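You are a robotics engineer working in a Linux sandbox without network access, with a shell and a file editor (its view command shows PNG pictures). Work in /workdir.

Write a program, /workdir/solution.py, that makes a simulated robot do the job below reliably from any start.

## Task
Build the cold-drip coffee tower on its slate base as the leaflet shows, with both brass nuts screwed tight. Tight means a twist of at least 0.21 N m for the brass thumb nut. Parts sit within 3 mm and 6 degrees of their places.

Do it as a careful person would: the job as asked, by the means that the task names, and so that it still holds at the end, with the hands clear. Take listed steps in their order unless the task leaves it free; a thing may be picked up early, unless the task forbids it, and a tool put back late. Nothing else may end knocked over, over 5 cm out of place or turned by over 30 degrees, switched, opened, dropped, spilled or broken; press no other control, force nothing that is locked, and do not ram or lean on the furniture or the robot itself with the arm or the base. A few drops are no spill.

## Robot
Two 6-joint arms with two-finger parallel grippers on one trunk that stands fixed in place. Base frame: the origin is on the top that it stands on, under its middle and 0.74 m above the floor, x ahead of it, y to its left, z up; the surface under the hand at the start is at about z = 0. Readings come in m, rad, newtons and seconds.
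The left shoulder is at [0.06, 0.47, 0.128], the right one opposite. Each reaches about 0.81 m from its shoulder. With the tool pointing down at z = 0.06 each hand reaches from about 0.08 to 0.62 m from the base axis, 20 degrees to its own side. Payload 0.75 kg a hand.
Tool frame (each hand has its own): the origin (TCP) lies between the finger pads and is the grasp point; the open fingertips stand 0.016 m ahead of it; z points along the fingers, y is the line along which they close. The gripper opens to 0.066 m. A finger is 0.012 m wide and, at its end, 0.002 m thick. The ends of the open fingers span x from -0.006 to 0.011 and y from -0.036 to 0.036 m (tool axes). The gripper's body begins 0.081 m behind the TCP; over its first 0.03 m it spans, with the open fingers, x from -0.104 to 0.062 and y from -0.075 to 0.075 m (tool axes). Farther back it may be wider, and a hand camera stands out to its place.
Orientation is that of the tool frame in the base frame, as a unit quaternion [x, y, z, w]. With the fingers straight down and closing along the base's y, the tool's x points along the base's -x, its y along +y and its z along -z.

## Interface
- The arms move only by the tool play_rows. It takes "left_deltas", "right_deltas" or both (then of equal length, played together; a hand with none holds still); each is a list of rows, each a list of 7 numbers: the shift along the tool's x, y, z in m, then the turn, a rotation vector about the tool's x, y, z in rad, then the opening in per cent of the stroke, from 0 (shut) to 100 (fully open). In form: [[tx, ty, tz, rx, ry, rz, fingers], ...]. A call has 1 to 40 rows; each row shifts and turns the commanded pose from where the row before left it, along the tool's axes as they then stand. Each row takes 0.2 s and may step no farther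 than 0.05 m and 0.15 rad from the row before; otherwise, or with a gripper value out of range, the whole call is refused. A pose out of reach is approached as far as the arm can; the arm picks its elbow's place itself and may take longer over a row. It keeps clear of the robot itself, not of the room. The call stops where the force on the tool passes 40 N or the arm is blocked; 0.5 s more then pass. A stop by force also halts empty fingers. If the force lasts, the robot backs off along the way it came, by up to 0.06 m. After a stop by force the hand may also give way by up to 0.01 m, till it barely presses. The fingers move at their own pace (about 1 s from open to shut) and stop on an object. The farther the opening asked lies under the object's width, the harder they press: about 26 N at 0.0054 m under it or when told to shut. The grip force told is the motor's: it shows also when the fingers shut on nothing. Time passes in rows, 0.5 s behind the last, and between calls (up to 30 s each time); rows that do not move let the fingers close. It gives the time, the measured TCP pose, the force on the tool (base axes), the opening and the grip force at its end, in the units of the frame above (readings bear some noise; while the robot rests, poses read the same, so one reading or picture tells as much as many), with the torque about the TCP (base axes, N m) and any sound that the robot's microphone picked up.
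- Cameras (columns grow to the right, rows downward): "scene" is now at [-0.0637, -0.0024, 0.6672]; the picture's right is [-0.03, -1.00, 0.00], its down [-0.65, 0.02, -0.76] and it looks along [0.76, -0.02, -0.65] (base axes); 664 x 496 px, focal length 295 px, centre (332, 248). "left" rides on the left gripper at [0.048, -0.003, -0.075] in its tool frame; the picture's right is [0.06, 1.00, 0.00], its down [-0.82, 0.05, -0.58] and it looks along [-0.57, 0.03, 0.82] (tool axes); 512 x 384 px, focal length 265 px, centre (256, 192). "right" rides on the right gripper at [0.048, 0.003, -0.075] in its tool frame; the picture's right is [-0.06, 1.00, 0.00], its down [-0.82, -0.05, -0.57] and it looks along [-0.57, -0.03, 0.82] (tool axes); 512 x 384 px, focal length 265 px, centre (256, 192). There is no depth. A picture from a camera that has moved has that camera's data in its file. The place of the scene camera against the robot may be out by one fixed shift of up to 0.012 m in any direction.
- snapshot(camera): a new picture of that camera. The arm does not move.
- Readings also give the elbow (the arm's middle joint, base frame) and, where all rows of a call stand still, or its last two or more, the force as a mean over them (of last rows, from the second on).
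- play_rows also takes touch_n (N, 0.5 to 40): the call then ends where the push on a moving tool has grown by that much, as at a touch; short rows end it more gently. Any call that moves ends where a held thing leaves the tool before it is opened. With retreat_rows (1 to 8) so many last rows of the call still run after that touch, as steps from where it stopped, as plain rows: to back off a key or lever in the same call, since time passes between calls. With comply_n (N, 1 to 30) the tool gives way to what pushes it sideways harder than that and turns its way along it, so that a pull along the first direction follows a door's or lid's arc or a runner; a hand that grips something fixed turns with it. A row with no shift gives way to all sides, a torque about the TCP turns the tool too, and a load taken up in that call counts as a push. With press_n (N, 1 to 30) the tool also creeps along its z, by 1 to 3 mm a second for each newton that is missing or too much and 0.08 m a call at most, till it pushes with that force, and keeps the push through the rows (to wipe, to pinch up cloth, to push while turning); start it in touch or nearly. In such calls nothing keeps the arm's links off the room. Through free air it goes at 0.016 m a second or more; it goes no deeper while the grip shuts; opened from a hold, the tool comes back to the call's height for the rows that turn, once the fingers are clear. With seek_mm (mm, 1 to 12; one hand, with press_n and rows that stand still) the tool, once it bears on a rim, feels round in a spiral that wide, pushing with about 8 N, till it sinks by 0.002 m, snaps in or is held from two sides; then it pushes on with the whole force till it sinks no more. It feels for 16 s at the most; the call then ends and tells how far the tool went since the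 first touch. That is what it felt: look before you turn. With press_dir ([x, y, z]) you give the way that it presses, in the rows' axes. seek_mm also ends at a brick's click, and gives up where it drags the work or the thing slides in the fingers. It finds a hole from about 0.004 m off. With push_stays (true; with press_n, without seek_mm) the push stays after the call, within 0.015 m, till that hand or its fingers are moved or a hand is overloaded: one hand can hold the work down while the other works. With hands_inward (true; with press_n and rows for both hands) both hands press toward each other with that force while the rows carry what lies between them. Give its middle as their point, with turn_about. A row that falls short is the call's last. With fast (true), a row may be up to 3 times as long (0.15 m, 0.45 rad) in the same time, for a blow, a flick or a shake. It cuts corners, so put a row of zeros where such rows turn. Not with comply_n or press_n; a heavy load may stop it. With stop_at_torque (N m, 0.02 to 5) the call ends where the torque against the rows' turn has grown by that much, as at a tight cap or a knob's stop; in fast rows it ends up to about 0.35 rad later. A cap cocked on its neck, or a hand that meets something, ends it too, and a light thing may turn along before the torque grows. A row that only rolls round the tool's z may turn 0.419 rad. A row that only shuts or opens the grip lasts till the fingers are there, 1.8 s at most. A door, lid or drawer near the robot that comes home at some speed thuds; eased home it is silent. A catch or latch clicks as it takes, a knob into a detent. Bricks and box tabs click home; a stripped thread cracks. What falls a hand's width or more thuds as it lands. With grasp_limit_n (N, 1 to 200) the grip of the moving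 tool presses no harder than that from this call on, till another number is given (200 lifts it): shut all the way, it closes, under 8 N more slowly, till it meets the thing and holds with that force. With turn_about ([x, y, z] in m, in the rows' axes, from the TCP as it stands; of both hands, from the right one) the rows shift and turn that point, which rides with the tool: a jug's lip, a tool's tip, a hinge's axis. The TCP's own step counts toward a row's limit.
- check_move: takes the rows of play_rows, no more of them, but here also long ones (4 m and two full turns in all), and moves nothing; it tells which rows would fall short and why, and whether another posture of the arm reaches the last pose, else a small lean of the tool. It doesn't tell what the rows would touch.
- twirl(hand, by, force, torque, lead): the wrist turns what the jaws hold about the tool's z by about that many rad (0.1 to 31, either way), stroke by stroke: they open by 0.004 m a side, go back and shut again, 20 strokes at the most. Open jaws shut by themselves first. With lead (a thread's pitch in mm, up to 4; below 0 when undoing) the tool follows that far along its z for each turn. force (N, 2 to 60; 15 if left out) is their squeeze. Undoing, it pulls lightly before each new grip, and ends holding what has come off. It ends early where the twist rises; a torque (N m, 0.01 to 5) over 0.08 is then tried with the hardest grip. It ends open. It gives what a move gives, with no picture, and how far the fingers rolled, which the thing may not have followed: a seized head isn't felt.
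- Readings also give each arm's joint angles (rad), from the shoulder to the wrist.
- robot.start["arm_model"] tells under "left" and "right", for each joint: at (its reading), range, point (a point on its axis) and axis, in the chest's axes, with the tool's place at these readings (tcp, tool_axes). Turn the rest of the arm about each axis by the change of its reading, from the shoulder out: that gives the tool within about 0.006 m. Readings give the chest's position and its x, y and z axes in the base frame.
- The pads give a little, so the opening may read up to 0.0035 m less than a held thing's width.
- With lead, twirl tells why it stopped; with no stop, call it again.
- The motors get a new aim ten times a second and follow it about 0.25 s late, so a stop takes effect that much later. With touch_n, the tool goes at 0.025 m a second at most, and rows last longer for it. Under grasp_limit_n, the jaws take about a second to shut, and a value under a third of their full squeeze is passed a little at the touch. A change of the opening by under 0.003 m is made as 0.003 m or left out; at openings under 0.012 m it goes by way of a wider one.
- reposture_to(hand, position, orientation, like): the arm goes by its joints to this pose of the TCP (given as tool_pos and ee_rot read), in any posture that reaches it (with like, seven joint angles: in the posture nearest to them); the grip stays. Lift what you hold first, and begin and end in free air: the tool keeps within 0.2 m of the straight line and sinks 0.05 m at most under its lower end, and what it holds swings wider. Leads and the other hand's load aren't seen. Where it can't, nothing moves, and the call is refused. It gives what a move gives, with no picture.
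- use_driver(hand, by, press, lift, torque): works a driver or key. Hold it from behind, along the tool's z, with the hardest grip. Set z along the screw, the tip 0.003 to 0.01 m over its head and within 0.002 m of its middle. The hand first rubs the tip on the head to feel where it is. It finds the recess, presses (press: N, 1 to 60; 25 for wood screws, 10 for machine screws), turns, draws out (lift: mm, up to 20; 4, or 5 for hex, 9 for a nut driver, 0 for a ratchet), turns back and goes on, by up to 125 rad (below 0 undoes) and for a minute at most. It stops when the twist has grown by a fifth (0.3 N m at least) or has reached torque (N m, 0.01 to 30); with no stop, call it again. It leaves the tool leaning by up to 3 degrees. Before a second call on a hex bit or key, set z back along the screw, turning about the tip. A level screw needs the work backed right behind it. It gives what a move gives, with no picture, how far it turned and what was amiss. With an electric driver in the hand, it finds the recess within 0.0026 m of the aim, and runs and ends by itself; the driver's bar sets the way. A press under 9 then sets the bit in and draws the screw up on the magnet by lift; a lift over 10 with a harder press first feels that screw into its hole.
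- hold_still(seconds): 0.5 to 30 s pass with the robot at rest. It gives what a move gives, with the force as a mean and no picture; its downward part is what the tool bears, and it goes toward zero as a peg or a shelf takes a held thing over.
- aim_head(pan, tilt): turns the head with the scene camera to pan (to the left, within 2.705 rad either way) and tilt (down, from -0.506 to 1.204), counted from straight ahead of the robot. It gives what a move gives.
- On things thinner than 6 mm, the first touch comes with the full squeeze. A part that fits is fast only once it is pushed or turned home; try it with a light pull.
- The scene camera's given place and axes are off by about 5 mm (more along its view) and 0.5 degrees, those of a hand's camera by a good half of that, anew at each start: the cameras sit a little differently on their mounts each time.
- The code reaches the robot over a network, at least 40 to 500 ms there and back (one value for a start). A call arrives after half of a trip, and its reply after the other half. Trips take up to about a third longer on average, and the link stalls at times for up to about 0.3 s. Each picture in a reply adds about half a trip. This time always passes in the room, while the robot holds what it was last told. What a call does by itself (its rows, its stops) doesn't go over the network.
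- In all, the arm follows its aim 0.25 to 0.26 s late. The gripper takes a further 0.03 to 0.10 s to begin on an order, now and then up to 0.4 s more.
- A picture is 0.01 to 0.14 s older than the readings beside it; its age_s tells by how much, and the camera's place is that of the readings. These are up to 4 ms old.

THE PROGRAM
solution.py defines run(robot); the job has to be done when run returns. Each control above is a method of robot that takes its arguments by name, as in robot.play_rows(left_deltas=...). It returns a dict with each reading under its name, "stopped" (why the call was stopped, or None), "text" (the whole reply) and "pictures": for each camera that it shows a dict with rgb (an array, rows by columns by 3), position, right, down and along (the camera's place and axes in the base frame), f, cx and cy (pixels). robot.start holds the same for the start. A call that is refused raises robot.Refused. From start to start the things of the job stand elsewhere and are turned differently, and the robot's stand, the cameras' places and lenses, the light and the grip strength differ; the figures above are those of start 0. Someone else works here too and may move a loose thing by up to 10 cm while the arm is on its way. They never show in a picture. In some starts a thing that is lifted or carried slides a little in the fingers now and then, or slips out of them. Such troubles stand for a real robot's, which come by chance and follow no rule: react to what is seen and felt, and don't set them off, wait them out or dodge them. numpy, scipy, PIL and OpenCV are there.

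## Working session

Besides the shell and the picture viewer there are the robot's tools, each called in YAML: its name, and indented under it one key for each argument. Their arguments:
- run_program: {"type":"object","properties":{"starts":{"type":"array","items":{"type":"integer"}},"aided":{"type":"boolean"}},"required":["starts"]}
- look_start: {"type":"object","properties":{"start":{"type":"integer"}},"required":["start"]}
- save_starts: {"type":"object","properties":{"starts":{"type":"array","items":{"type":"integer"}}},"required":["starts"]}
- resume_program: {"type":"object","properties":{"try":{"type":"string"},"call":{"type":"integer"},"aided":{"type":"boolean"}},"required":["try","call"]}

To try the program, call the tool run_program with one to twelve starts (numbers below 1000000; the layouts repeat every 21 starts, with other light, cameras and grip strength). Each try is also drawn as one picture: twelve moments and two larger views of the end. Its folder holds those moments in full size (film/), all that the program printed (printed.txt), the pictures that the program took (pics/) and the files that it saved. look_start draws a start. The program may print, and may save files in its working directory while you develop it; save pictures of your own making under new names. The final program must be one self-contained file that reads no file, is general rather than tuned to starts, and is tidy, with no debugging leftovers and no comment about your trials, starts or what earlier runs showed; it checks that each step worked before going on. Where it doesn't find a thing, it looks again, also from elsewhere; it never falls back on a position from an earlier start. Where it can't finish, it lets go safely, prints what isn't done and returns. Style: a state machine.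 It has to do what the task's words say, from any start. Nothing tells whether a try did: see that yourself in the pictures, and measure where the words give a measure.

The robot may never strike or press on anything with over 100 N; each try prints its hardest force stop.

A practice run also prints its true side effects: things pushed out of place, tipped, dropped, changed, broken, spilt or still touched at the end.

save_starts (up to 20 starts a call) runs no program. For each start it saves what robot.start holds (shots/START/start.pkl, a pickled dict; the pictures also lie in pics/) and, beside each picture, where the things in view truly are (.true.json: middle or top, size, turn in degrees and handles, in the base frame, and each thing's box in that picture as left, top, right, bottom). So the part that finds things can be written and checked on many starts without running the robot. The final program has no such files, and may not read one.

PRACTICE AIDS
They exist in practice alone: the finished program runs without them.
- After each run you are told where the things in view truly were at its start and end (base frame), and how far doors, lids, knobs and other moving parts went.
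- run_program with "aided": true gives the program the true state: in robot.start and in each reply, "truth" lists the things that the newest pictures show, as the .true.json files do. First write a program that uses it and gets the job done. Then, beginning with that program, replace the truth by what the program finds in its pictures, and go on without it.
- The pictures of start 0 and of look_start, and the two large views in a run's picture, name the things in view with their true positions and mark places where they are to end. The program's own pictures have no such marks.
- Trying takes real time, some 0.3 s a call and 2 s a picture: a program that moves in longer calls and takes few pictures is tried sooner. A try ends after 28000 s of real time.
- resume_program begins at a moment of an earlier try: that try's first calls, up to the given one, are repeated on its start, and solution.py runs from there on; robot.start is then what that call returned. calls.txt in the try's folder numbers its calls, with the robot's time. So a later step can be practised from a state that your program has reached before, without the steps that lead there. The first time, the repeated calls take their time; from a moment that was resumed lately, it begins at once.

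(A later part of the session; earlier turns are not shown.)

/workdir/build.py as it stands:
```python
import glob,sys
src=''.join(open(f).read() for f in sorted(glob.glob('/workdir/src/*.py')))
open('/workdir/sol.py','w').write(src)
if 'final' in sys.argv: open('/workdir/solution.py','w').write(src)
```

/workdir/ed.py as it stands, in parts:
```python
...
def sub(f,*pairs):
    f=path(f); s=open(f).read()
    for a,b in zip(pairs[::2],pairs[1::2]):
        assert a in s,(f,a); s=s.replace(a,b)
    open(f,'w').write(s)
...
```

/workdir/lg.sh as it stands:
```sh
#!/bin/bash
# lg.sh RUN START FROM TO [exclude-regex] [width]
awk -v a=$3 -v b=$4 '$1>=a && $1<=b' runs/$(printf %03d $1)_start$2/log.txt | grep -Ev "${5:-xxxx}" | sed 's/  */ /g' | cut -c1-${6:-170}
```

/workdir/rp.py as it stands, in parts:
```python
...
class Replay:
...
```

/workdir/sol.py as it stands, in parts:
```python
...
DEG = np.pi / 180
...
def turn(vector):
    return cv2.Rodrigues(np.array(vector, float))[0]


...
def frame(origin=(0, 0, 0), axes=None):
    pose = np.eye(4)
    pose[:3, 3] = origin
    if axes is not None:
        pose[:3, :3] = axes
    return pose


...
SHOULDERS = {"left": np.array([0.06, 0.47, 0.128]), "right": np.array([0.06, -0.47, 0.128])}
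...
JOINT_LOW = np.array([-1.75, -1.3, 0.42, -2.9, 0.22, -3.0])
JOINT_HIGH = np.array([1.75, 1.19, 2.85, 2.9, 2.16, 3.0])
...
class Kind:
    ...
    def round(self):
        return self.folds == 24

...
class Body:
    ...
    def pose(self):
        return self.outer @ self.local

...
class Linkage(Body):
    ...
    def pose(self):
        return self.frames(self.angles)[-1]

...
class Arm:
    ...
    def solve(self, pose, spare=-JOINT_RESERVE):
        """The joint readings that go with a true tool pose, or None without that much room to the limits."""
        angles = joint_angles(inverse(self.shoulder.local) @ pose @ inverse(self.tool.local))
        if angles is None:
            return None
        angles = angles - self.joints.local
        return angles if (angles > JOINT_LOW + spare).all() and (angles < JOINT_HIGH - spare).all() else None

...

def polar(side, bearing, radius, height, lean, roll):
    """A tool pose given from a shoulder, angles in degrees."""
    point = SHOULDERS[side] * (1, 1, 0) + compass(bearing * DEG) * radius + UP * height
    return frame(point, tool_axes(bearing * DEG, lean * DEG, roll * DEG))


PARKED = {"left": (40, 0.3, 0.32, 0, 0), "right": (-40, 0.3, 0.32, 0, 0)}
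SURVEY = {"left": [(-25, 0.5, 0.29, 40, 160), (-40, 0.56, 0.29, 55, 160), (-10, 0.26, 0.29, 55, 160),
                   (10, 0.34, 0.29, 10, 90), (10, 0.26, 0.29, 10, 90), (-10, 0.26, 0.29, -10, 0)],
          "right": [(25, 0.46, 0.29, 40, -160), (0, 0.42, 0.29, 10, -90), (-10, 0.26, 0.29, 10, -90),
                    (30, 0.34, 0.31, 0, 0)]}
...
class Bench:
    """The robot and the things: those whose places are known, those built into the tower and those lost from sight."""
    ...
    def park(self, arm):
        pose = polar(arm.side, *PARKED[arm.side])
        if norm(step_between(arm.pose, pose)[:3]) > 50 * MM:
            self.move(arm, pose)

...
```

```bash
cd /workdir; cp -r src /tmp/src_ctx12; cat src/40_arm* src/30_fitting*; cat ed.py full.py
```

```text
# ---------------------------------------------------------------- one arm

class Setback(Exception):
    """A step did not go as planned."""


def camera_pose(picture):
    left, _, right = np.linalg.svd(np.column_stack([picture["right"], picture["down"], picture["along"]]))
    return frame(picture["position"], left @ right)


class Arm:
    """Moves one hand in true coordinates. The scene learns how these differ from the readings.

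    Friction leaves each joint short of its aim, so the aim leads by that much in the way the joint moves.
    Every row also trembles a little, which eases the friction: many short rows land best.
    """
    DRAG = np.array([2.5, 14.0, 8.0, 3.5, 3.5, 3.5]) / 1000
    TREMBLE = spread(0.5, 0.12)
    EASE = np.array([4.0, 0.6, 4.0, 8.0, 8.0, 8.0]) / 1000
    STIFFNESS = np.array([50, 265, 200, 60, 100, 8])
    WAIST_LEAD = 0.105  # with much more, the arm counts as blocked

    def __init__(self, robot, side, scene):
        self.robot, self.side, self.scene = robot, side, scene
        self.shoulder = scene.add(Body(None, frame(SHOULDERS[side])), spread(5, (0.4, 0.4, 0)))
        self.joints = scene.add(Linkage(self.shoulder), np.array([1.0, 0.6, 0.6, 3.5, 2.5, 3.5]) * DEG)
        self.tool = scene.add(Body(self.joints, solid=GRIPPER), spread(0, 0))
        self.fingers = {side: Body(self.tool, solid=solid) for side, solid in FINGERS.items()}
        self.read(robot.start)
        mount = inverse(self.pose) @ camera_pose(robot.start["pictures"][side])
        self.camera = scene.add(Body(self.tool, mount), spread(2.5, 0.25))
        self.grasp = scene.add(Body(self.tool, frame(PAD)), spread(0, 0))
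        self.load = None
        self.aim = self.goal = self.angles
        self.aim_doubt = 2.0
        self.opening = FULL_OPEN

    def read(self, reply):
        self.reply = reply
        angles = np.delete(reply[self.side + "_joint angles"], 2) * JOINT_SIGNS[self.side]
        frames = link_frames(angles)
        point = frames[-1][:3, 3]
        gearing = jacobian(frames, point)[:3]
        miss = reply[self.side + "_tool_pos"] - SHOULDERS[self.side] - point
        self.joints.angles = angles + gearing.T @ np.linalg.solve(gearing @ gearing.T + 0.01 * np.eye(3), miss)
        self.width = reply[self.side + "_gripper_width"]
        self.press = reply[self.side + "_force"][2]
        for side, body in self.fingers.items():
            body.local = frame((0, side * self.width / 2, 0))

    @property
    def angles(self):
        return self.joints.angles

    @property
    def pose(self):
        return self.tool.pose

    def limbs(self):
        return [self.tool, *self.fingers.values(), Body(None, self.joints.frames(self.angles)[2], FOREARM_HULL)]

    def solve(self, pose, spare=-JOINT_RESERVE):
        """The joint readings that go with a true tool pose, or None without that much room to the limits."""
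        angles = joint_angles(inverse(self.shoulder.local) @ pose @ inverse(self.tool.local))
        if angles is None:
            return None
        angles = angles - self.joints.local
        return angles if (angles > JOINT_LOW + spare).all() and (angles < JOINT_HIGH - spare).all() else None

    def straight(self, start, end, step):
        """Joint readings along a straight line, without its start; None where it leaves the arm's reach."""
        change = step_between(start, end)
        count = max(1, int(np.ceil(max(norm(change[:3]), 0.2 * norm(change[3:])) / step)))
        path = [self.solve(nudged(start, change * (k + 1) / count)) for k in range(count)]
        return None if any(angles is None for angles in path) else path

    def play(self, rows, **options):
        """Plays rows and tells whether they all ran."""
        for first in range(0, len(rows), 40):
            self.read(self.robot.play_rows(**{self.side + "_deltas": rows[first:first + 40]}, **options))
            if self.reply["stopped"] or "out of reach" in self.reply["text"]:
                return False
        return True

    def rows_between(self, start, end):
        before, after = link_frames(start)[-1], link_frames(end)[-1]
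        change = inverse(before) @ after
        shift, spin = change[:3, 3], turn_vector(change[:3, :3])
        if norm(shift) > 0.048 or norm(spin) > 0.145:
            middle = (start + end) / 2
            return self.rows_between(start, middle) + self.rows_between(middle, end)
        return [[*map(float, shift), *map(float, spin), float(100 * self.opening / FULL_OPEN)]]

    def command(self, aims, **options):
        """Takes the aim through these joint angles and lets the arm come to rest. False tells of a stop on torque."""
        aims = [self.aim, *aims, aims[-1]]
        done = self.play([row for pair in zip(aims, aims[1:]) for row in self.rows_between(*pair)], **options)
        self.aim = aims[-1] if done else self.angles
        if self.load and self.width < EMPTY:
            raise Setback(f"the {self.load.kind.name} has slipped out of the hand")
        if not done and "torque" not in str(self.reply["stopped"]):
            raise Setback(f"the {self.side} arm fell short: {self.reply['stopped'] or 'out of reach'}")
        return done

    def lead(self, angles, change):
        frames = link_frames(angles)
        tremble = np.linalg.norm(np.linalg.pinv(jacobian(frames, frames[-1][:3, 3])) * self.TREMBLE, axis=1)
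        return np.sign(change) * np.maximum(0, self.DRAG - 0.42 * tremble * np.log1p(tremble / (np.abs(change) + 1e-9)))

    def follow(self, path, free=True, **options):
        """Goes through joint readings, a row each, and slows down at the end."""
        path = [self.angles, *path]
        while stride(path[-2], path[-1]) > 3 * MM:
            path.insert(-1, (path[-2] + path[-1]) / 2)
        self.goal = path[-1]
        self.aim_doubt = min(2.0, self.aim_doubt + 0.1 + stride(self.angles, self.goal) / (70 * MM))
        done = self.command([end + self.lead(end, end - start) for start, end in zip(path, path[1:])], **options)
        if done and free:
            self.learn()
        return done

    def learn(self):
        """Puts a share of the last move's miss down to the aim lying elsewhere than thought."""
        self.aim_doubt /= 1 + self.aim_doubt
        self.aim = self.aim + self.aim_doubt * (self.angles - self.goal)

    def line(self, pose, step):
        path = self.straight(self.pose, pose, step)
        if path is None:
            raise Setback("a straight move leaves the arm's reach")
        return path

    def glide(self, pose, step=8 * MM):
        self.follow(self.line(pose, step))

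    def trace(self, poses, **options):
        """Takes the tool through these poses while it works on something."""
        path = [self.solve(pose) for pose in poses]
        if any(angles is None for angles in path):
            raise Setback("a path leaves the arm's reach")
        return self.follow(path, free=False, **options)

    def shove(self, shift, press):
        """Moves on by a shift with the push that the arm has built up, and bears down more nearly with that force."""
        lift = jacobian(self.joints.frames(self.angles), self.pose[:3, 3])[2] * (self.press - press) / self.STIFFNESS
        aims = self.line(shifted(self.pose, shift), 3 * MM) + (self.aim - self.angles + 0.5 * lift)
        aims[:, 0] = np.clip(aims[:, 0], self.angles[0] - self.WAIST_LEAD, self.angles[0] + self.WAIST_LEAD)
        self.command(list(aims))

    def relax(self):
        """Takes any push off the arm."""
        if (np.abs(self.aim - self.angles) > np.maximum(self.DRAG, 0.008))[:3].any():
            count = 2 + int(stride(self.aim, self.angles) / (20 * MM))
            self.command(list(np.linspace(self.aim, self.angles, count)[1:]))

    def miss(self, pose, tip):
        """The step that would bring a point in the tool's frame to where it lies with the tool at that pose."""
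        return step_between(self.pose @ frame(tip), pose @ frame(tip))

    def nudge(self, pose, tip, free=True):
        """One small move toward a pose. It spares the shoulder, which has most friction."""
        gearing = jacobian(self.joints.frames(self.angles), carry(self.pose, tip))
        eased = gearing.T * np.square(self.EASE)[:, None]
        change = eased @ np.linalg.solve(gearing @ eased + np.diag(spread(0.1, 0.15) ** 2), self.miss(pose, tip))
        self.follow(np.linspace(self.angles, self.angles + change, 9)[1:], free)

    def settle(self, pose, tip=(0, 0, 0), within=0.7 * MM):
        for _ in range(5):
            miss = self.miss(pose, tip)
            if norm(miss[:2]) < within and abs(miss[2]) < within + 0.6 * MM and norm(miss[3:]) < 1.2 * DEG:
                break
            self.nudge(pose, tip)

    def grip(self, opening):
        self.relax()
        self.opening = min(opening, FULL_OPEN)
        self.command([self.aim] * 2)

    def unsettle(self, mm):
        """Doubts the calibration by about that many millimetres more."""
        self.scene.loosen(self.shoulder, spread(mm, 0.1 * mm))
        self.scene.loosen(self.joints, np.full(6, 0.13 * mm * DEG))

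    def view(self):
        """A new picture. The hand's small stray from its calibration is unknown again."""
        reply = self.robot.snapshot(camera=self.side)
        self.scene.put(self.tool, self.joints, self.joints.pose, spread(0.35, 0.08))
        self.unsettle(0.1)
        return View(reply["pictures"][self.side], self.camera)


# ---------------------------------------------------------------- edges in pictures

# Colours as log(red / green), log(blue / green) and log(green): their means and standard deviations.
PALETTE = {"table": ((0.25, -0.28, 4.82), (0.07, 0.08, 0.28)), "birch": ((0.13, -0.21, 5.05), (0.05, 0.07, 0.25)),
           "shade": ((0.2, -0.3, 4.1), (0.08, 0.12, 0.5)), "slate": ((0.03, -0.03, 4.6), (0.05, 0.06, 0.35)),
           "cherry": ((0.45, -0.24, 4.55), (0.09, 0.07, 0.35)), "amber": ((0.38, -0.57, 4.56), (0.08, 0.11, 0.22)),
           "china": ((0.03, -0.07, 5.32), (0.045, 0.055, 0.13)), "glass": ((-0.01, -0.08, 5.0), (0.05, 0.06, 0.18)),
           "steel": ((0.07, -0.09, 4.5), (0.06, 0.08, 0.5)), "black": ((0.06, -0.05, 4.1), (0.06, 0.07, 0.4)),
           "brass": ((0.32, -0.7, 4.4), (0.12, 0.2, 0.55)), "blue": ((-0.2, 0.12, 4.7), (0.09, 0.08, 0.22))}


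class View:
    """One picture, prepared for finding edges. Solids are given to it in the camera's frame."""
    TONES = np.array([[0.33, 0.34, 0.33], [1.3, -1.3, 0], [0.55, 0.55, -1.1]], np.float32)
    CLEAR_EDGE = 0.025

    def __init__(self, picture, camera):
        self.rgb, self.camera, self.screens = picture["rgb"], camera, []
        self.focal = picture["f"]
        self.centre = np.array([picture["cx"], picture["cy"]]) - 0.5
        self.size = np.array(self.rgb.shape[1::-1])
        smooth = cv2.GaussianBlur(self.rgb.astype(np.float32), (0, 0), 0.7)
        self.light = cv2.GaussianBlur(smooth.mean(2), (0, 0), 4) + 25
        self.slopes = [cv2.Sobel(smooth @ self.TONES.T, cv2.CV_32F, dx, 1 - dx, scale=1 / 8) for dx in (1, 0)]

    def project(self, points):
        return points[..., :2] / np.maximum(points[..., 2:], 1e-3) * self.focal + self.centre

    def contains(self, points, border=3):
        pixels = self.project(points)
        return (points[:, 2] > 0.015) & (pixels > border).all(1) & (pixels < self.size - 1 - border).all(1)

    @staticmethod
    def squareness(gx, gy, nx, ny, strictness=0.7):
        across = np.sqrt(np.square(gx * nx + gy * ny).sum(2))
        along = np.sqrt(np.square(gx * ny - gy * nx).sum(2))
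        return np.maximum(across - strictness * along, 0)

    def edge_strength(self, pixels, normals):
        """How clearly an edge runs square to the normals at these pixels (samples by places)."""
        grid = pixels.astype(np.float32)
        gx, gy = (cv2.remap(slope, grid, None, cv2.INTER_LINEAR) for slope in self.slopes)
        nx, ny = (normals[:, k, None, None].astype(np.float32) for k in (0, 1))
        light = cv2.remap(self.light, grid, None, cv2.INTER_LINEAR, borderMode=cv2.BORDER_REPLICATE)
        return self.squareness(gx, gy, nx, ny) / light.mean(1, keepdims=True)

    @cached_property
    def tints(self):
        """For each pixel, how likely each colour of the palette is beside the likeliest."""
        red, green, blue = np.log(cv2.GaussianBlur(self.rgb.astype(np.float32), (0, 0), 0.7) + 10).transpose(2, 0, 1)
        shades = np.dstack([red - green, blue - green, green])
        odds = np.dstack([(1 + np.square((shades - mean) / doubt).sum(2) / 8) ** -5.5 / np.prod(doubt)
                          for mean, doubt in np.float32(list(PALETTE.values()))])
        return np.float16(cv2.GaussianBlur(odds / np.maximum(odds.max(2, keepdims=True), 1), (0, 0), 1.5))

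    def tint_at(self, points, colours):
        cols, rows = np.round(self.project(points)).astype(int).T
        return self.tints[rows, cols][:, [name in colours.split() for name in PALETTE]].max(1).astype(float)

    @cached_property
    def edge_maps(self):
        """For eight directions of the normal, how clear an edge lies near each pixel."""
        maps = []
        for angle in np.arange(8, dtype=np.float32) * np.float32(np.pi / 8):
            strength = np.square(self.squareness(*self.slopes, np.cos(angle), np.sin(angle), 1.8) / self.light)
            clear = strength / (cv2.dilate(strength, np.ones((3, 3))) + self.CLEAR_EDGE ** 2)
            maps.append((cv2.GaussianBlur(cv2.dilate(clear, np.ones((3, 3))), (0, 0), 0.9) * 255).astype(np.uint8))
        return np.pad(maps, ((0, 0), (SLIDE_LIMIT, SLIDE_LIMIT), (SLIDE_LIMIT, SLIDE_LIMIT)))

    def best_slide(self, pixels, normals, lengths, reach):
        """The shift, up to reach pixels, that lays most of these edge samples on edges, and that share."""
        reach = int(min(reach, SLIDE_LIMIT))
        corners = np.round(np.clip(pixels, 0, self.size - 1)).astype(int) + SLIDE_LIMIT - reach
        side = 2 * reach + 1
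        scores = np.zeros((side, side), np.float32)
        for (col, row), direction, length in zip(corners, eighths(normals), lengths.astype(np.float32)):
            scores += self.edge_maps[direction, row:row + side, col:col + side] * length
        span = np.square(np.arange(-reach, reach + 1) / reach)
        scores = (scores + 1) * (1 - 0.05 * np.add.outer(span, span))
        row, col = np.unravel_index(scores.argmax(), scores.shape)
        return np.array([col, row]) - reach, scores[row, col] / 255 / (lengths.sum() + 10)


SLIDE_LIMIT = 48


def eighths(normals):
    return np.round(np.arctan2(normals[:, 1], normals[:, 0]) / (np.pi / 8)).astype(int) % 8


def unhidden(points, screens):
    """Indices of the points (camera's frame) that none of the screens (solid, pose) stands before."""
    keep = np.arange(len(points))
    for solid, pose in screens:
        back = inverse(pose)
        keep = keep[~solid.hides(carry(back, points[keep]), back[:3, 3], solid.halo)]
    return keep


class Trace:
    """The edges of a solid that show in a view."""

    def __init__(self, view, solid, pose, screens=()):
        self.view = view
        eye = inverse(pose)[:3, 3]
        edges, border = solid.outline(eye)
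        points = carry(pose, edges[:, :3])
        keep = np.flatnonzero(view.contains(points))
        keep = keep[~solid.hides(edges[keep, :3], eye)]
        keep = keep[unhidden(points[keep], screens)]
        self.edges, self.border = edges[keep], border[keep]
        self.place(pose)

    def place(self, pose):
        self.points = carry(pose, self.edges[:, :3])
        self.pixels = self.view.project(self.points)
        reach = self.edges[:, 3:6] @ pose[:3, :3].T * self.edges[:, 12:]
        run = self.view.project(self.points + reach) - self.pixels
        self.lengths = np.minimum(np.linalg.norm(run, axis=1), 8) * np.where(self.border, 1, 0.6)
        self.normals = unit(run)[:, ::-1] * (1, -1)

    def peaks(self, reach):
        """Offsets and weights of the edges found along each sample's normal."""
        steps = np.arange(-reach - 1, reach + 2, dtype=float)
        if not len(self.edges):
            return np.zeros((0, len(steps) - 2)), np.zeros((0, len(steps) - 2))
        places = self.pixels[:, None] + self.normals[:, None] * steps[:, None]
        strength = self.view.edge_strength(places, self.normals)
        before, here, after = strength[:, :-2], strength[:, 1:-1], strength[:, 2:]
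        peak = (here > before) & (here >= after)
        offsets = steps[1:-1] + np.where(peak, 0.5 * (after - before) / (2 * here - before - after + 1e-9), 0)
        return offsets, peak * here ** 2 / (here ** 2 + View.CLEAR_EDGE ** 2)

    def met_at(self, shifts):
        """For each shift in the camera's frame, about how much of the traced length then lies on edges."""
        ways = eighths(self.normals)
        every = np.bincount(ways, minlength=8) // 14 + 1
        some = np.concatenate([np.flatnonzero(ways == way)[::every[way]] for way in range(8)])
        pixels = self.view.project(np.float32(self.points[some]) + np.float32(shifts[:, None]))
        cols, rows = (np.clip(pixels, -1, self.view.size) + SLIDE_LIMIT + 0.5).astype(int).transpose(2, 0, 1)
        return self.view.edge_maps[ways[some], rows, cols] @ (self.lengths * every[ways])[some] / 255

    def gearing(self):
        """Pixels along the normal for each unit of shift and turn in the camera's frame."""
        depth = self.points[:, 2:]
        push = np.column_stack([self.normals, -(self.normals * self.points[:, :2] / depth).sum(1)])
        push *= self.view.focal / depth
        return np.hstack([push, np.cross(self.points, push)])

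    @property
    def length(self):
        return float(self.lengths.sum())

    @cached_property
    def support(self):
        """The share of the traced length that has an edge on it."""
        offsets, weights = self.peaks(2)
        found = (weights * np.exp(-0.5 * (offsets / 1.1) ** 2)).max(1, initial=0)
        return float(found @ self.lengths / (self.length + 5))


import glob
def path(f): return glob.glob('/workdir/src/%s*'%f)[0] if f[0].isdigit() else f
def sub(f,*pairs):
    f=path(f); s=open(f).read()
    for a,b in zip(pairs[::2],pairs[1::2]):
        assert a in s,(f,a); s=s.replace(a,b)
    open(f,'w').write(s)
def between(f,a,b,new):
    f=path(f); s=open(f).read(); i=s.index(a); j=s.index(b,i+1) if b else len(s); open(f,'w').write(s[:i]+new+s[j:])
import sys; sys.path.insert(0,'/workdir')
from harness import *
@guarded
def run(robot):
    hooks(12); j=Job(robot); H.bench=j.shop; watch(); j.run()
```

```bash
cd /workdir; export OMP_NUM_THREADS=1; grep -n "polar(" src/* mock.py harness.py | cut -c1-160; cat > /tmp/e1.py <<'E'
from ed import *
sub('50','def polar(side, bearing','def polar(arm, bearing',
'"""A tool pose given from a shoulder, angles in degrees."""\n    point = SHOULDERS[side] * (1, 1, 0)','"""A tool pose given from an arm\'s shoulder, angles in degrees."""\n    point = arm.shoulder.pose[:3, 3] * (1, 1, 0)',
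'polar(arm.side, *','polar(arm, *')
E
PYTHONPATH=. python3 /tmp/e1.py; python3 build.py; cat > /tmp/mc.py <<'E'
from rp import *
rb=Replay(57,55); b=Bench(rb); rng=np.random.default_rng(0); from collections import Counter
bad=Counter(); worst={}
for i in range(300):
    for arm in b.arms:
        arm.shoulder.local=frame(SHOULDERS[arm.side]+rng.normal(0,.012,3),turn(rng.normal(0,.008,3)*(1,1,0)))
        arm.joints.local=rng.normal(0,1,6)*np.array([1.0, 0.6, 0.6, 3.5, 2.5, 3.5]) * DEG*1.3
        for k,p in enumerate(SURVEY[arm.side]+[PARKED[arm.side]]):
            a=arm.solve(polar(arm,*p))
            if a is None: bad[arm.side,k]+=1
            else: worst[arm.side,k]=min(worst.get((arm.side,k),9),(a-JOINT_LOW).min(),(JOINT_HIGH-a).min())
print(bad,{k:round(v,2) for k,v in worst.items()})
E
PYTHONPATH=. python3 /tmp/mc.py; cat src/15_kin*
```

```text
src/50_bench.py:3:def polar(side, bearing, radius, height, lean, roll):
src/50_bench.py:65:        pose = polar(arm.side, *PARKED[arm.side])
src/50_bench.py:183:        self.travel(arm, polar(arm.side, *SURVEY[arm.side][count]))
# ---------------------------------------------------------------- arm kinematics (in the shoulder's frame)

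SHOULDERS = {"left": np.array([0.06, 0.47, 0.128]), "right": np.array([0.06, -0.47, 0.128])}
JOINT_SIGNS = {"left": np.array([-1, 1, 1, -1, 1, -1]), "right": np.ones(6)}
UPPER_ARM = np.array([0.05955, 0, 0.3])
FOREARM = 0.3
HAND_LENGTH = 0.1997
FULL_OPEN, EMPTY = 66 * MM, 3 * MM
LEVERS = np.array([0.55, 0.55, 0.42, 0.2, 0.22, 0.12])  # about how far each joint moves the hand per radian
# Narrower than the true ranges: the elbow and the wrist are kept from stretching straight.
JOINT_LOW = np.array([-1.75, -1.3, 0.42, -2.9, 0.22, -3.0])
JOINT_HIGH = np.array([1.75, 1.19, 2.85, 2.9, 2.16, 3.0])
JOINT_RESERVE = np.array([0.1, 0.03, 0.1, 0.12, 0.035, 0.05])  # how far a move may go beyond what is planned


def stride(a, b):
    return norm((a - b) * LEVERS)


def link_frames(q):
    """The frames that turn with the six joints; the last one lies at the tool's point."""
    waist = rot_z(q[0])
    upper = waist @ rot_y(q[1])
    fore = upper @ rot_y(q[2])
    elbow = upper @ UPPER_ARM
    wrist = elbow + fore[:, 2] * FOREARM
    rolled = fore @ rot_z(q[3])
    bent = rolled @ rot_y(q[4])
    return [frame(axes=waist), frame(axes=upper), frame(elbow, fore), frame(wrist, rolled), frame(wrist, bent),
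            frame(wrist + bent[:, 2] * HAND_LENGTH, bent @ rot_z(q[5]))]


def joint_twists(frames):
    """Columns of [shift of the origin, turn] for one radian of each joint."""
    axes = np.array([link[:3, axis] for link, axis in zip(frames, (2, 1, 1, 2, 1, 2))])
    return np.hstack([np.cross([link[:3, 3] for link in frames], axes), axes]).T


def jacobian(frames, point):
    """Columns of [shift of a point on the tool, turn] for one radian of each joint."""
    twists = joint_twists(frames)
    return np.vstack([twists[:3] + np.cross(twists[3:].T, point).T, twists[3:]])


def joint_angles(pose):
    """The angles that give a tool pose with the elbow up, or None beyond the arm's length."""
    wrist = pose[:3, 3] - pose[:3, 2] * HAND_LENGTH
    upper, kink = norm(UPPER_ARM), np.arctan2(UPPER_ARM[0], UPPER_ARM[2])
    cosine = (wrist @ wrist - upper ** 2 - FOREARM ** 2) / (2 * upper * FOREARM)
    if abs(cosine) > 1:
        return None
    bend, waist = np.arccos(cosine), heading(wrist)
    shoulder = (np.arctan2(np.hypot(*wrist[:2]), wrist[2]) - kink
                - np.arctan2(FOREARM * np.sin(bend), upper + FOREARM * cosine))
    rest = (rot_z(waist) @ rot_y(shoulder + bend + kink)).T @ pose[:3, :3]
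    return np.array([waist, shoulder, bend + kink, heading(rest[:, 2]),
                     np.arccos(np.clip(rest[2, 2], -1, 1)), np.arctan2(rest[2, 1], -rest[2, 0])])

Traceback (most recent call last):
  File "/tmp/mc.py", line 1, in <module>
    from rp import *
  File "/workdir/rp.py", line 3, in <module>
    from harness import *
  File "/workdir/harness.py", line 3, in <module>
    import sol
  File "/workdir/sol.py", line 15, in <module>
    import cv2
ModuleNotFoundError: No module named 'cv2'
```

```bash
cd /workdir; export OMP_NUM_THREADS=1; echo $PYTHONPATH; grep -n "polar(" src/*|cut -c1-140; PYTHONPATH=.:$PYTHONPATH python3 /tmp/mc.py
```

```text
src/50_bench.py:3:def polar(arm, bearing, radius, height, lean, roll):
src/50_bench.py:65:        pose = polar(arm, *PARKED[arm.side])
src/50_bench.py:183:        self.travel(arm, polar(arm, *SURVEY[arm.side][count]))
Counter({('left', 2): 1}) {('left', 0): np.float64(-0.01), ('left', 1): np.float64(-0.01), ('left', 2): np.float64(-0.03), ('left', 3): np.float64(0.33), ('left', 4): np.float64(0.31), ('left', 5): np.float64(-0.01), ('left', 6): np.float64(0.04), ('right', 0): np.float64(-0.02), ('right', 1): np.float64(0.2), ('right', 2): np.float64(0.24), ('right', 3): np.float64(-0.02), ('right', 4): np.float64(-0.03)}
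```

```bash
cd /workdir; cat src/35_scene*
```

```text
# ---------------------------------------------------------------- the scene: a Kalman filter over a tree of frames

def adjoint(axes, origin):
    """Takes a shift and a turn about origin, given in these axes, to a twist about the outer origin."""
    matrix = np.zeros((6, 6))
    matrix[:3, :3] = matrix[3:, 3:] = axes
    matrix[:3, 3:] = np.cross(origin, axes.T).T
    return matrix


class Body:
    """A frame that hangs on a parent. With a slot, six unknowns shift and turn it in the parent's axes."""

    def __init__(self, parent=None, local=None, solid=None):
        self.parent, self.solid, self.slot = parent, solid, None
        self.local = np.eye(4) if local is None else local

    @property
    def outer(self):
        return np.eye(4) if self.parent is None else self.parent.pose

    @property
    def pose(self):
        return self.outer @ self.local

    @property
    def centre(self):
        return carry(self.pose, self.solid.centre)

    def lineage(self):
        return [self] + (self.parent.lineage() if self.parent else [])

    def twists(self):
        return adjoint(self.outer[:3, :3], self.pose[:3, 3])

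    def correct(self, step):
        self.local = nudged(self.local, step)


class Linkage(Body):
    """An arm's joints. Its unknowns (local) are what the true angles have over the read ones."""

    def __init__(self, parent):
        super().__init__(parent, np.zeros(6))
        self.angles = np.zeros(6)

    def frames(self, angles):
        outer = self.outer
        return [outer @ link for link in link_frames(angles + self.local)]

    @property
    def pose(self):
        return self.frames(self.angles)[-1]

    def twists(self):
        return joint_twists(self.frames(self.angles))

    def correct(self, step):
        self.local = self.local + step


class Scene:
    """All bodies with unknowns and their joint covariance; pictures pull them into place."""
    SHARP = 0.7

    def __init__(self):
        self.bodies = []
        self.covariance = np.zeros((0, 0))

    def add(self, body, doubt):
        body.slot = np.arange(6) + len(self.covariance)
        self.bodies.append(body)
        self.covariance = np.pad(self.covariance, (0, 6))
        self.loosen(body, doubt)
        return body

    def loosen(self, body, doubt):
        self.covariance[body.slot, body.slot] += np.square(doubt)

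    def put(self, body, parent, pose, doubt):
        """Hangs a body on a parent at this pose and forgets what was known about it."""
        body.parent = parent
        body.local = inverse(body.outer) @ pose
        self.covariance[body.slot] = 0
        self.covariance[:, body.slot] = 0
        self.loosen(body, doubt)

    def memory(self):
        return [(body.parent, body.local) for body in self.bodies], self.covariance.copy()

    def recall(self, memory):
        for body, (parent, local) in zip(self.bodies, memory[0]):
            body.parent, body.local = parent, local
        self.covariance = memory[1].copy()

    @staticmethod
    def traces(views, bodies, others=()):
        """For each view and body, the edges that show past the view's screens and all the other bodies."""
        poses = {body: body.pose for body in (*bodies, *others)}
        found = {}
        for view in views:
            back = inverse(view.camera.pose)
            placed = {body: back @ pose for body, pose in poses.items()}
            centres = np.array([carry(pose, body.solid.centre) for body, pose in placed.items()])
            ranges, radii = np.linalg.norm(centres, axis=1), np.array([body.solid.radius for body in placed])
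            widths = np.where(radii < ranges, np.arcsin(np.minimum(radii / ranges, 1)), np.pi)
            for k, body in enumerate(bodies):
                apart = np.arccos(np.clip(unit(centres) @ unit(centres[k]), -1, 1))
                before = (apart < widths + widths[k]) & (ranges - radii < ranges[k] + radii[k])
                screens = [(other.solid, pose) for (other, pose), near in zip(placed.items(), before)
                           if near and other is not body]
                found[view, body] = Trace(view, body.solid, placed[body], view.screens + screens)
        return found

    def gearing(self, traces):
        """The unknowns that move the traces, and the pixels that each moves each sample by."""
        chains = {(view, body): [(link, 1) for link in body.lineage()] + [(link, -1) for link in view.camera.lineage()]
                  for view, body in traces}
        used = {link for chain in chains.values() for link, _ in chain}
        twists = {link: link.twists() for link in self.bodies if link in used}
        backs = {view: inverse(view.camera.pose) for view in {view for view, _ in traces}}
        rows = []
        for (view, body), trace in traces.items():
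            motion = np.zeros((6, len(self.covariance)))
            for link, sign in chains[view, body]:
                if link in twists:
                    motion[:, link.slot] += sign * twists[link]
            rows.append(trace.gearing() @ (adjoint(backs[view][:3, :3], backs[view][:3, 3]) @ motion))
        active = np.concatenate([link.slot for link in twists])
        return active, np.vstack(rows)[:, active]

    def correct(self, step):
        for body in self.bodies:
            if step[body.slot].any():
                body.correct(step[body.slot])

    def guess(self, number):
        """A correction as large as the present doubts allow: none for number 0, then in opposite pairs."""
        if not number:
            return np.zeros(len(self.covariance))
        variances, axes = np.linalg.eigh(self.covariance)
        draw = np.random.default_rng((number + 1) // 2).standard_normal(len(variances))
        return (-1) ** number * axes @ (np.sqrt(variances.clip(0)) * draw) * self.covariance.any(0)

    def fit(self, views, bodies, others=(), slide=0, rolls=(0,), reaches=(7, 4, 2), guess=0):
        """Lays the bodies' edges on the pictures', starting from a guess, and returns the traces.

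        With slide, each picture is first searched that many pixels round, at these rolls.
        """
        total = self.guess(guess)
        self.correct(total)
        for reach in (0,) * bool(slide) + tuple(reaches):
            traces = self.traces(views, bodies, others)
            active, gearing = self.gearing(traces)
            prior = self.covariance[np.ix_(active, active)]
            lengths = np.concatenate([trace.lengths for trace in traces.values()])
            if reach:
                offsets, weights = map(np.vstack, zip(*(trace.peaks(reach + 2) for trace in traces.values())))
                doubt = np.sqrt(((gearing @ prior) * gearing).sum(1).clip(0) + self.SHARP ** 2)
                blurs = [np.minimum(doubt, blur) for blur in np.geomspace(reach / 2, max(reach / 5, self.SHARP), 5)]
            else:
                offsets, weights, blurs = self.slid(views, traces, slide, rolls)[:, None], 1.0, [lengths * 0 + 3]
            change = np.zeros(len(active))
            for blur in blurs:
                miss = (offsets - (gearing @ change)[:, None]) / blur[:, None] * bool(reach)
                belief = weights * np.exp(-0.5 * miss ** 2)
                sure = belief.sum(1)
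                targets = (belief * offsets).sum(1) / (sure + 1e-9) + gearing @ total[active]
                weighted = gearing.T * (sure / (sure + 0.2) * lengths / 10 / blur ** 2)
                information = weighted @ gearing
                system = np.eye(len(active)) + information @ prior
                pull = np.linalg.solve(system, weighted @ targets)
                change = prior @ pull - total[active]
            step = self.covariance[:, active] @ pull - total
            self.correct(step)
            total += step
        gained = self.covariance[:, active] @ np.linalg.solve(system, information) @ self.covariance[active]
        self.covariance -= (gained + gained.T) / 2
        for (view, body), trace in traces.items():
            trace.place(inverse(view.camera.pose) @ body.pose)
        return traces

    @staticmethod
    def slid(views, traces, reach, rolls):
        """Each sample's move along its normal under the best roll and shift of its whole picture."""
        moves = []
        for view in views:
            own = [trace for (seen_in, _), trace in traces.items() if seen_in is view]
            pixels, normals = np.vstack([t.pixels for t in own]), np.vstack([t.normals for t in own])
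            lengths = np.concatenate([t.lengths for t in own])
            middle = lengths @ pixels / (lengths.sum() + 1e-9)
            options = []
            for roll in rolls:
                spin = rot_z(roll * DEG)[:2, :2]
                rolled = (pixels - middle) @ spin + middle
                shift, score = view.best_slide(rolled, normals @ spin, lengths, reach)
                options.append((score, ((rolled + shift - pixels) * normals).sum(1)))
            moves.append(max(options, key=lambda option: option[0])[1])
        return np.concatenate(moves)
```

```bash
cd /workdir; ./lg.sh 57 53 0 60 "nudge|shove|fit" 150 | grep -i "nut\|=====" ; ./lg.sh 57 53 455 545 "nudge|shove|sup 0... len [0-9]*$" 170 | head -120
```

```text
 0 ===== SURVEY post pic 0 t 0 cpu 0
 27 found 0.43 nut tilt 12.0 err [ 0.7 -0.5 -0.8] ttilt 0 11
 27 found 0.42 nut tilt 27.8 err [ 3.8 1.5 -1.9] ttilt 90 11
 40 examined 0.41 nut tilt 4.3 err [ 0.4 -0.1 1.3] ttilt 0
 44 examined 0.43 nut tilt 14.7 err [ 3.7 1.3 -1.8] ttilt 90
 48 ===== SITE post pic 22 t 195 cpu 114
 48 ===== HAUL post pic 22 t 195 cpu 164
 455 LOWER miss [-1.1 -0.6 -5.8 0.2 -0.3 0.4] z 206.9 F [0.5 2.4 5.8] lead [ 2.3 9.6 19.5 0.9 -6.9 7.1]
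 456 fit 107 sup 0.80 len 448 | 0.80 narrow shelf tilt 0.3 err [-1.6 0.3 0. ] ttilt 0 grasp [ 0.6 -0.1 -0.8 -0. -0.4 -0.1]
 456 fit 107 sup 0.80 len 449 | 0.80 narrow shelf tilt 0.3 err [-1.7 0.2 0. ] ttilt 0 grasp [ 0.2 -0. -0.3 -0. -0.4 -0.2]
 456 fit 107 sup 0.80 len 449 | 0.80 narrow shelf tilt 0.3 err [-1.8 0.2 0. ] ttilt 0 grasp [ 0. -0. -0.1 0. 0. -0. ]
 456 fit 107 sup 0.75 len 2119 | 0.91 base tilt 0.0 err [ 0.4 -0.3 0.2] ttilt 0
 458 grip 46.1 -> 45.9 force 0.1
 460 fit 108 sup 0.76 len 1761 | 0.90 base tilt 0.0 err [ 0.4 -0.3 0.2] ttilt 0
 460 fit 108 sup 0.83 len 485 | 0.83 narrow shelf tilt 0.1 err [-1.1 -0.1 0.5] ttilt 0
 460 ===== PLAN narrow shelf pic 108 t 1305 cpu 253
 460 ACCEPT narrow shelf tilt 0.1 err [-1.1 -0.1 0.5] ttilt 0 miss [-0.5 0.1 0.7] true miss [1. 0. 0.2]
 460 PRINT The narrow shelf is in place.
 460 ===== PLAN nut pic 108 t 1305 cpu 253
 460 ===== TAKE nut pic 108 t 1305 cpu 258
 460 WAY nut tilt 14.7 err [ 3.8 0.5 -1.8] ttilt 90 left 2.8 2.0 b -81 l 27 r1 q3 1.20 q4 -0.46 q5 1.19 Seat
 464 audit 109 nut 0.28
 464 fit 109 sup 0.42 len 225 | 0.42 nut tilt 12.9 err [ 3.9 -0. -2.8] ttilt 90
 466 fit 110 sup 0.39 len 272 | 0.39 nut tilt 12.5 err [ 3.9 -0.2 -3.4] ttilt 90
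 474 grip 0.0 -> 17.8 force 33.0
 474 PRINT TAKE: the jaws missed the nut
 474 ===== RECOVER nut pic 110 t 1350 cpu 259
 475 grip 27.8 -> 27.8 force 0.1
 478 grip 55.9 -> 55.9 force 0.1
 478 ===== PLAN nut pic 110 t 1358 cpu 259
 478 ===== TAKE nut pic 110 t 1358 cpu 264
 478 WAY nut tilt 12.5 err [ 3.9 -0.2 -3.4] ttilt 90 left 4.5 1.7 b 55 l 44 r0 q3 1.54 q4 1.00 q5 0.90 Seat
 480 audit 111 stopper 0.56 nut 0.29
 480 fit 111 sup 0.62 len 225 | 0.62 nut tilt 11.4 err [ 3.8 1.5 -3. ] ttilt 90
 482 fit 112 sup 0.59 len 285 | 0.59 nut tilt 11.9 err [ 4. 1.7 -3.1] ttilt 90
 489 grip 0.0 -> 17.8 force 33.1
 489 PRINT TAKE: the jaws missed the nut
 489 ===== RECOVER nut pic 112 t 1389 cpu 265
 490 grip 27.8 -> 27.8 force 0.0
 493 grip 65.9 -> 65.9 force 0.1
 493 ===== PLAN nut pic 112 t 1397 cpu 265
 493 ===== TAKE nut pic 112 t 1397 cpu 270
 493 WAY nut tilt 11.9 err [ 4. 1.7 -3.1] ttilt 90 left 3.6 1.6 b -81 l 30 r0 q3 1.19 q4 -0.52 q5 1.20 Seat
 495 fit 113 sup 0.71 len 2522 | 0.79 base tilt 0.0 err [ 0.2 -0.3 0.2] ttilt 0
 495 LOSE nut tilt 12.0 err [ 5. 3.8 -3.1] ttilt 90
 495 audit 113 stopper 0.64 nut 0.23
 495 PRINT TAKE: the nut is not where it was
 495 ===== RECOVER nut pic 113 t 1410 cpu 271
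 496 grip 75.9 -> 65.9 force 0.0
 497 grip 75.9 -> 65.9 force 0.0
 497 ===== SEARCH nut pic 113 t 1413 cpu 271
 503 near 0.39 nut tilt 32.0 err [ 2.6 -3.2 -1.4] ttilt 90
 504 found 0.37 nut tilt 89.6 err [-0.7 -0.1 2. ] ttilt 90 4
 508 fit 119 sup 0.65 len 2306 | 0.78 base tilt 0.0 err [ 0.5 -0.3 0.2] ttilt 0
 508 examined 0.43 nut tilt 84.4 err [ 3.8 -3.1 -0.3] ttilt 90
 508 ===== PLAN nut pic 119 t 1449 cpu 282
 508 ===== TAKE nut pic 119 t 1449 cpu 286
 508 WAY nut tilt 84.4 err [ 3.8 -3.1 -0.3] ttilt 90 left 4.1 2.7 b -38 l 27 r0 q3 1.58 q4 -0.46 q5 0.67 Seat
 510 audit 120 nut 0.57
 510 fit 120 sup 0.76 len 223 | 0.76 nut tilt 88.5 err [ 4.1 -3.8 0.1] ttilt 90
 512 fit 121 sup 0.64 len 262 | 0.64 nut tilt 89.4 err [ 3.8 -3.6 0.5] ttilt 90
 515 grip 0.0 -> 26.6 force 33.7
 517 fit 122 sup 0.72 len 270 | 0.72 nut tilt 93.1 err [ 3.9 -3. 1.5] ttilt 88 grasp [ 0.8 0.2 -0.7 0. -3.5 0. ]
 517 fit 122 sup 0.65 len 381 | 0.65 nut tilt 58.9 err [ 1.1 -1.2 2. ] ttilt 88 grasp [-0.5 -0.1 0. -0.1 -1.3 -0. ]
 517 fit 122 sup 0.66 len 380 | 0.66 nut tilt 59.8 err [ 1.2 -1.3 2. ] ttilt 88 grasp [-0.1 0. 0. 0. -0.8 0. ]
 517 ===== PUT nut pic 122 t 1471 cpu 287
 517 PUTTING 0.8 b -21 l 60 r1 q3 1.43 q4 0.99 q5 0.59
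 519 fit 123 sup 0.72 len 250 | 0.72 nut tilt 2.5 err [-1.2 0.4 -4.5] ttilt 176 grasp [-1.1 -0.1 0.6 -0.1 -1.3 -0.1]
 519 fit 123 sup 0.57 len 244 | 0.57 nut tilt 14.6 err [ 3.9 -1.6 -9.8] ttilt 176 grasp [ 0.4 -0.1 -0.9 0. 1.3 -0.2]
 519 fit 123 sup 0.56 len 242 | 0.56 nut tilt 14.8 err [ 3.6 -1.5 -9.5] ttilt 176 grasp [ 0.2 -0. -0.4 -0. -0.2 -0.1]
 519 fit 123 sup 0.77 len 1651 | 0.87 base tilt 0.0 err [ 0.5 -0.2 0.2] ttilt 0
 519 audit 123
 521 fit 124 sup 0.75 len 251 | 0.75 nut tilt 0.9 err [-0.6 0.3 -4. ] ttilt 178 grasp [-1. -0.1 0.2 0. -1.5 0. ]
 521 fit 124 sup 0.74 len 255 | 0.74 nut tilt 0.9 err [-0.6 0.3 -4.1] ttilt 178 grasp [ 0.1 -0.1 -0.3 0.1 3.7 0.1]
 521 fit 124 sup 0.75 len 251 | 0.75 nut tilt 0.9 err [-0.6 0.3 -4.1] ttilt 178 grasp [-0. 0. 0. 0.1 0.1 0. ]
 521 fit 124 sup 0.83 len 1324 | 0.91 base tilt 0.0 err [ 0.5 -0.2 0.2] ttilt 0
 523 LOWER miss [-0.6 -0.2 0.8 -0.2 -0.2 -0.1] z 229.8 F [-1. -0.1 1.5] lead [ 2.2 9.1 5.2 -10. -2.2 10.3]
 524 LOWER miss [-0.6 -0.4 0.3 -0.4 -0.1 0. ] z 225.3 F [ 0.3 -1. 2.8] lead [ 0.6 10.1 4.9 -8.9 -1.7 4.6]
 525 LOWER miss [-1.5 0.9 -4.8 -0.2 0. 0.2] z 225.4 F [ 0.3 -1.6 6.5] lead [ -2.9 10.4 16.5 2.3 0. -11.2]
 526 fit 125 sup 0.76 len 251 | 0.76 nut tilt 0.4 err [-1. -0.3 -4.5] ttilt 178 grasp [-1. -0.1 0.1 0.1 -1.7 0.1]
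 526 fit 125 sup 0.76 len 251 | 0.76 nut tilt 0.4 err [-1. -0.3 -4.5] ttilt 178 grasp [-0. 0. -0.1 0.1 -0.2 0.1]
 526 fit 125 sup 0.77 len 257 | 0.77 nut tilt 0.5 err [-1. -0.3 -4.5] ttilt 178 grasp [-0. -0. 0. 0.1 -0. 0.1]
 526 fit 125 sup 0.81 len 1423 | 0.90 base tilt 0.0 err [0.7 0. 0.2] ttilt 0
 528 grip 41.6 -> 41.8 force 0.2
 530 fit 126 sup 0.77 len 2244 | 0.87 base tilt 0.0 err [0.5 0. 0.2] ttilt 0
 530 fit 126 sup 0.71 len 223 | 0.71 nut tilt 1.9 err [-0.2 -0.1 -5.6] ttilt 180
 530 ===== PLAN nut pic 126 t 1502 cpu 289
 530 ===== SCREW nut pic 126 t 1502 cpu 289
 533 audit 127 nut 0.47
 533 fit 127 sup 0.53 len 237 | 0.53 nut tilt 1.2 err [ 0.4 -0.7 -5.8] ttilt 180
 535 fit 128 sup 0.50 len 297 | 0.50 nut tilt 2.2 err [ 0.1 -0.4 -5.5] ttilt 180
 541 grip 39.8 -> 39.6 force 0.0
 543 fit 129 sup 0.51 len 359 | 0.51 nut tilt 0.0 err [-1.7 -0.2 -5. ] ttilt 180
 545 grip 0.0 -> 27.0 force 33.4
```

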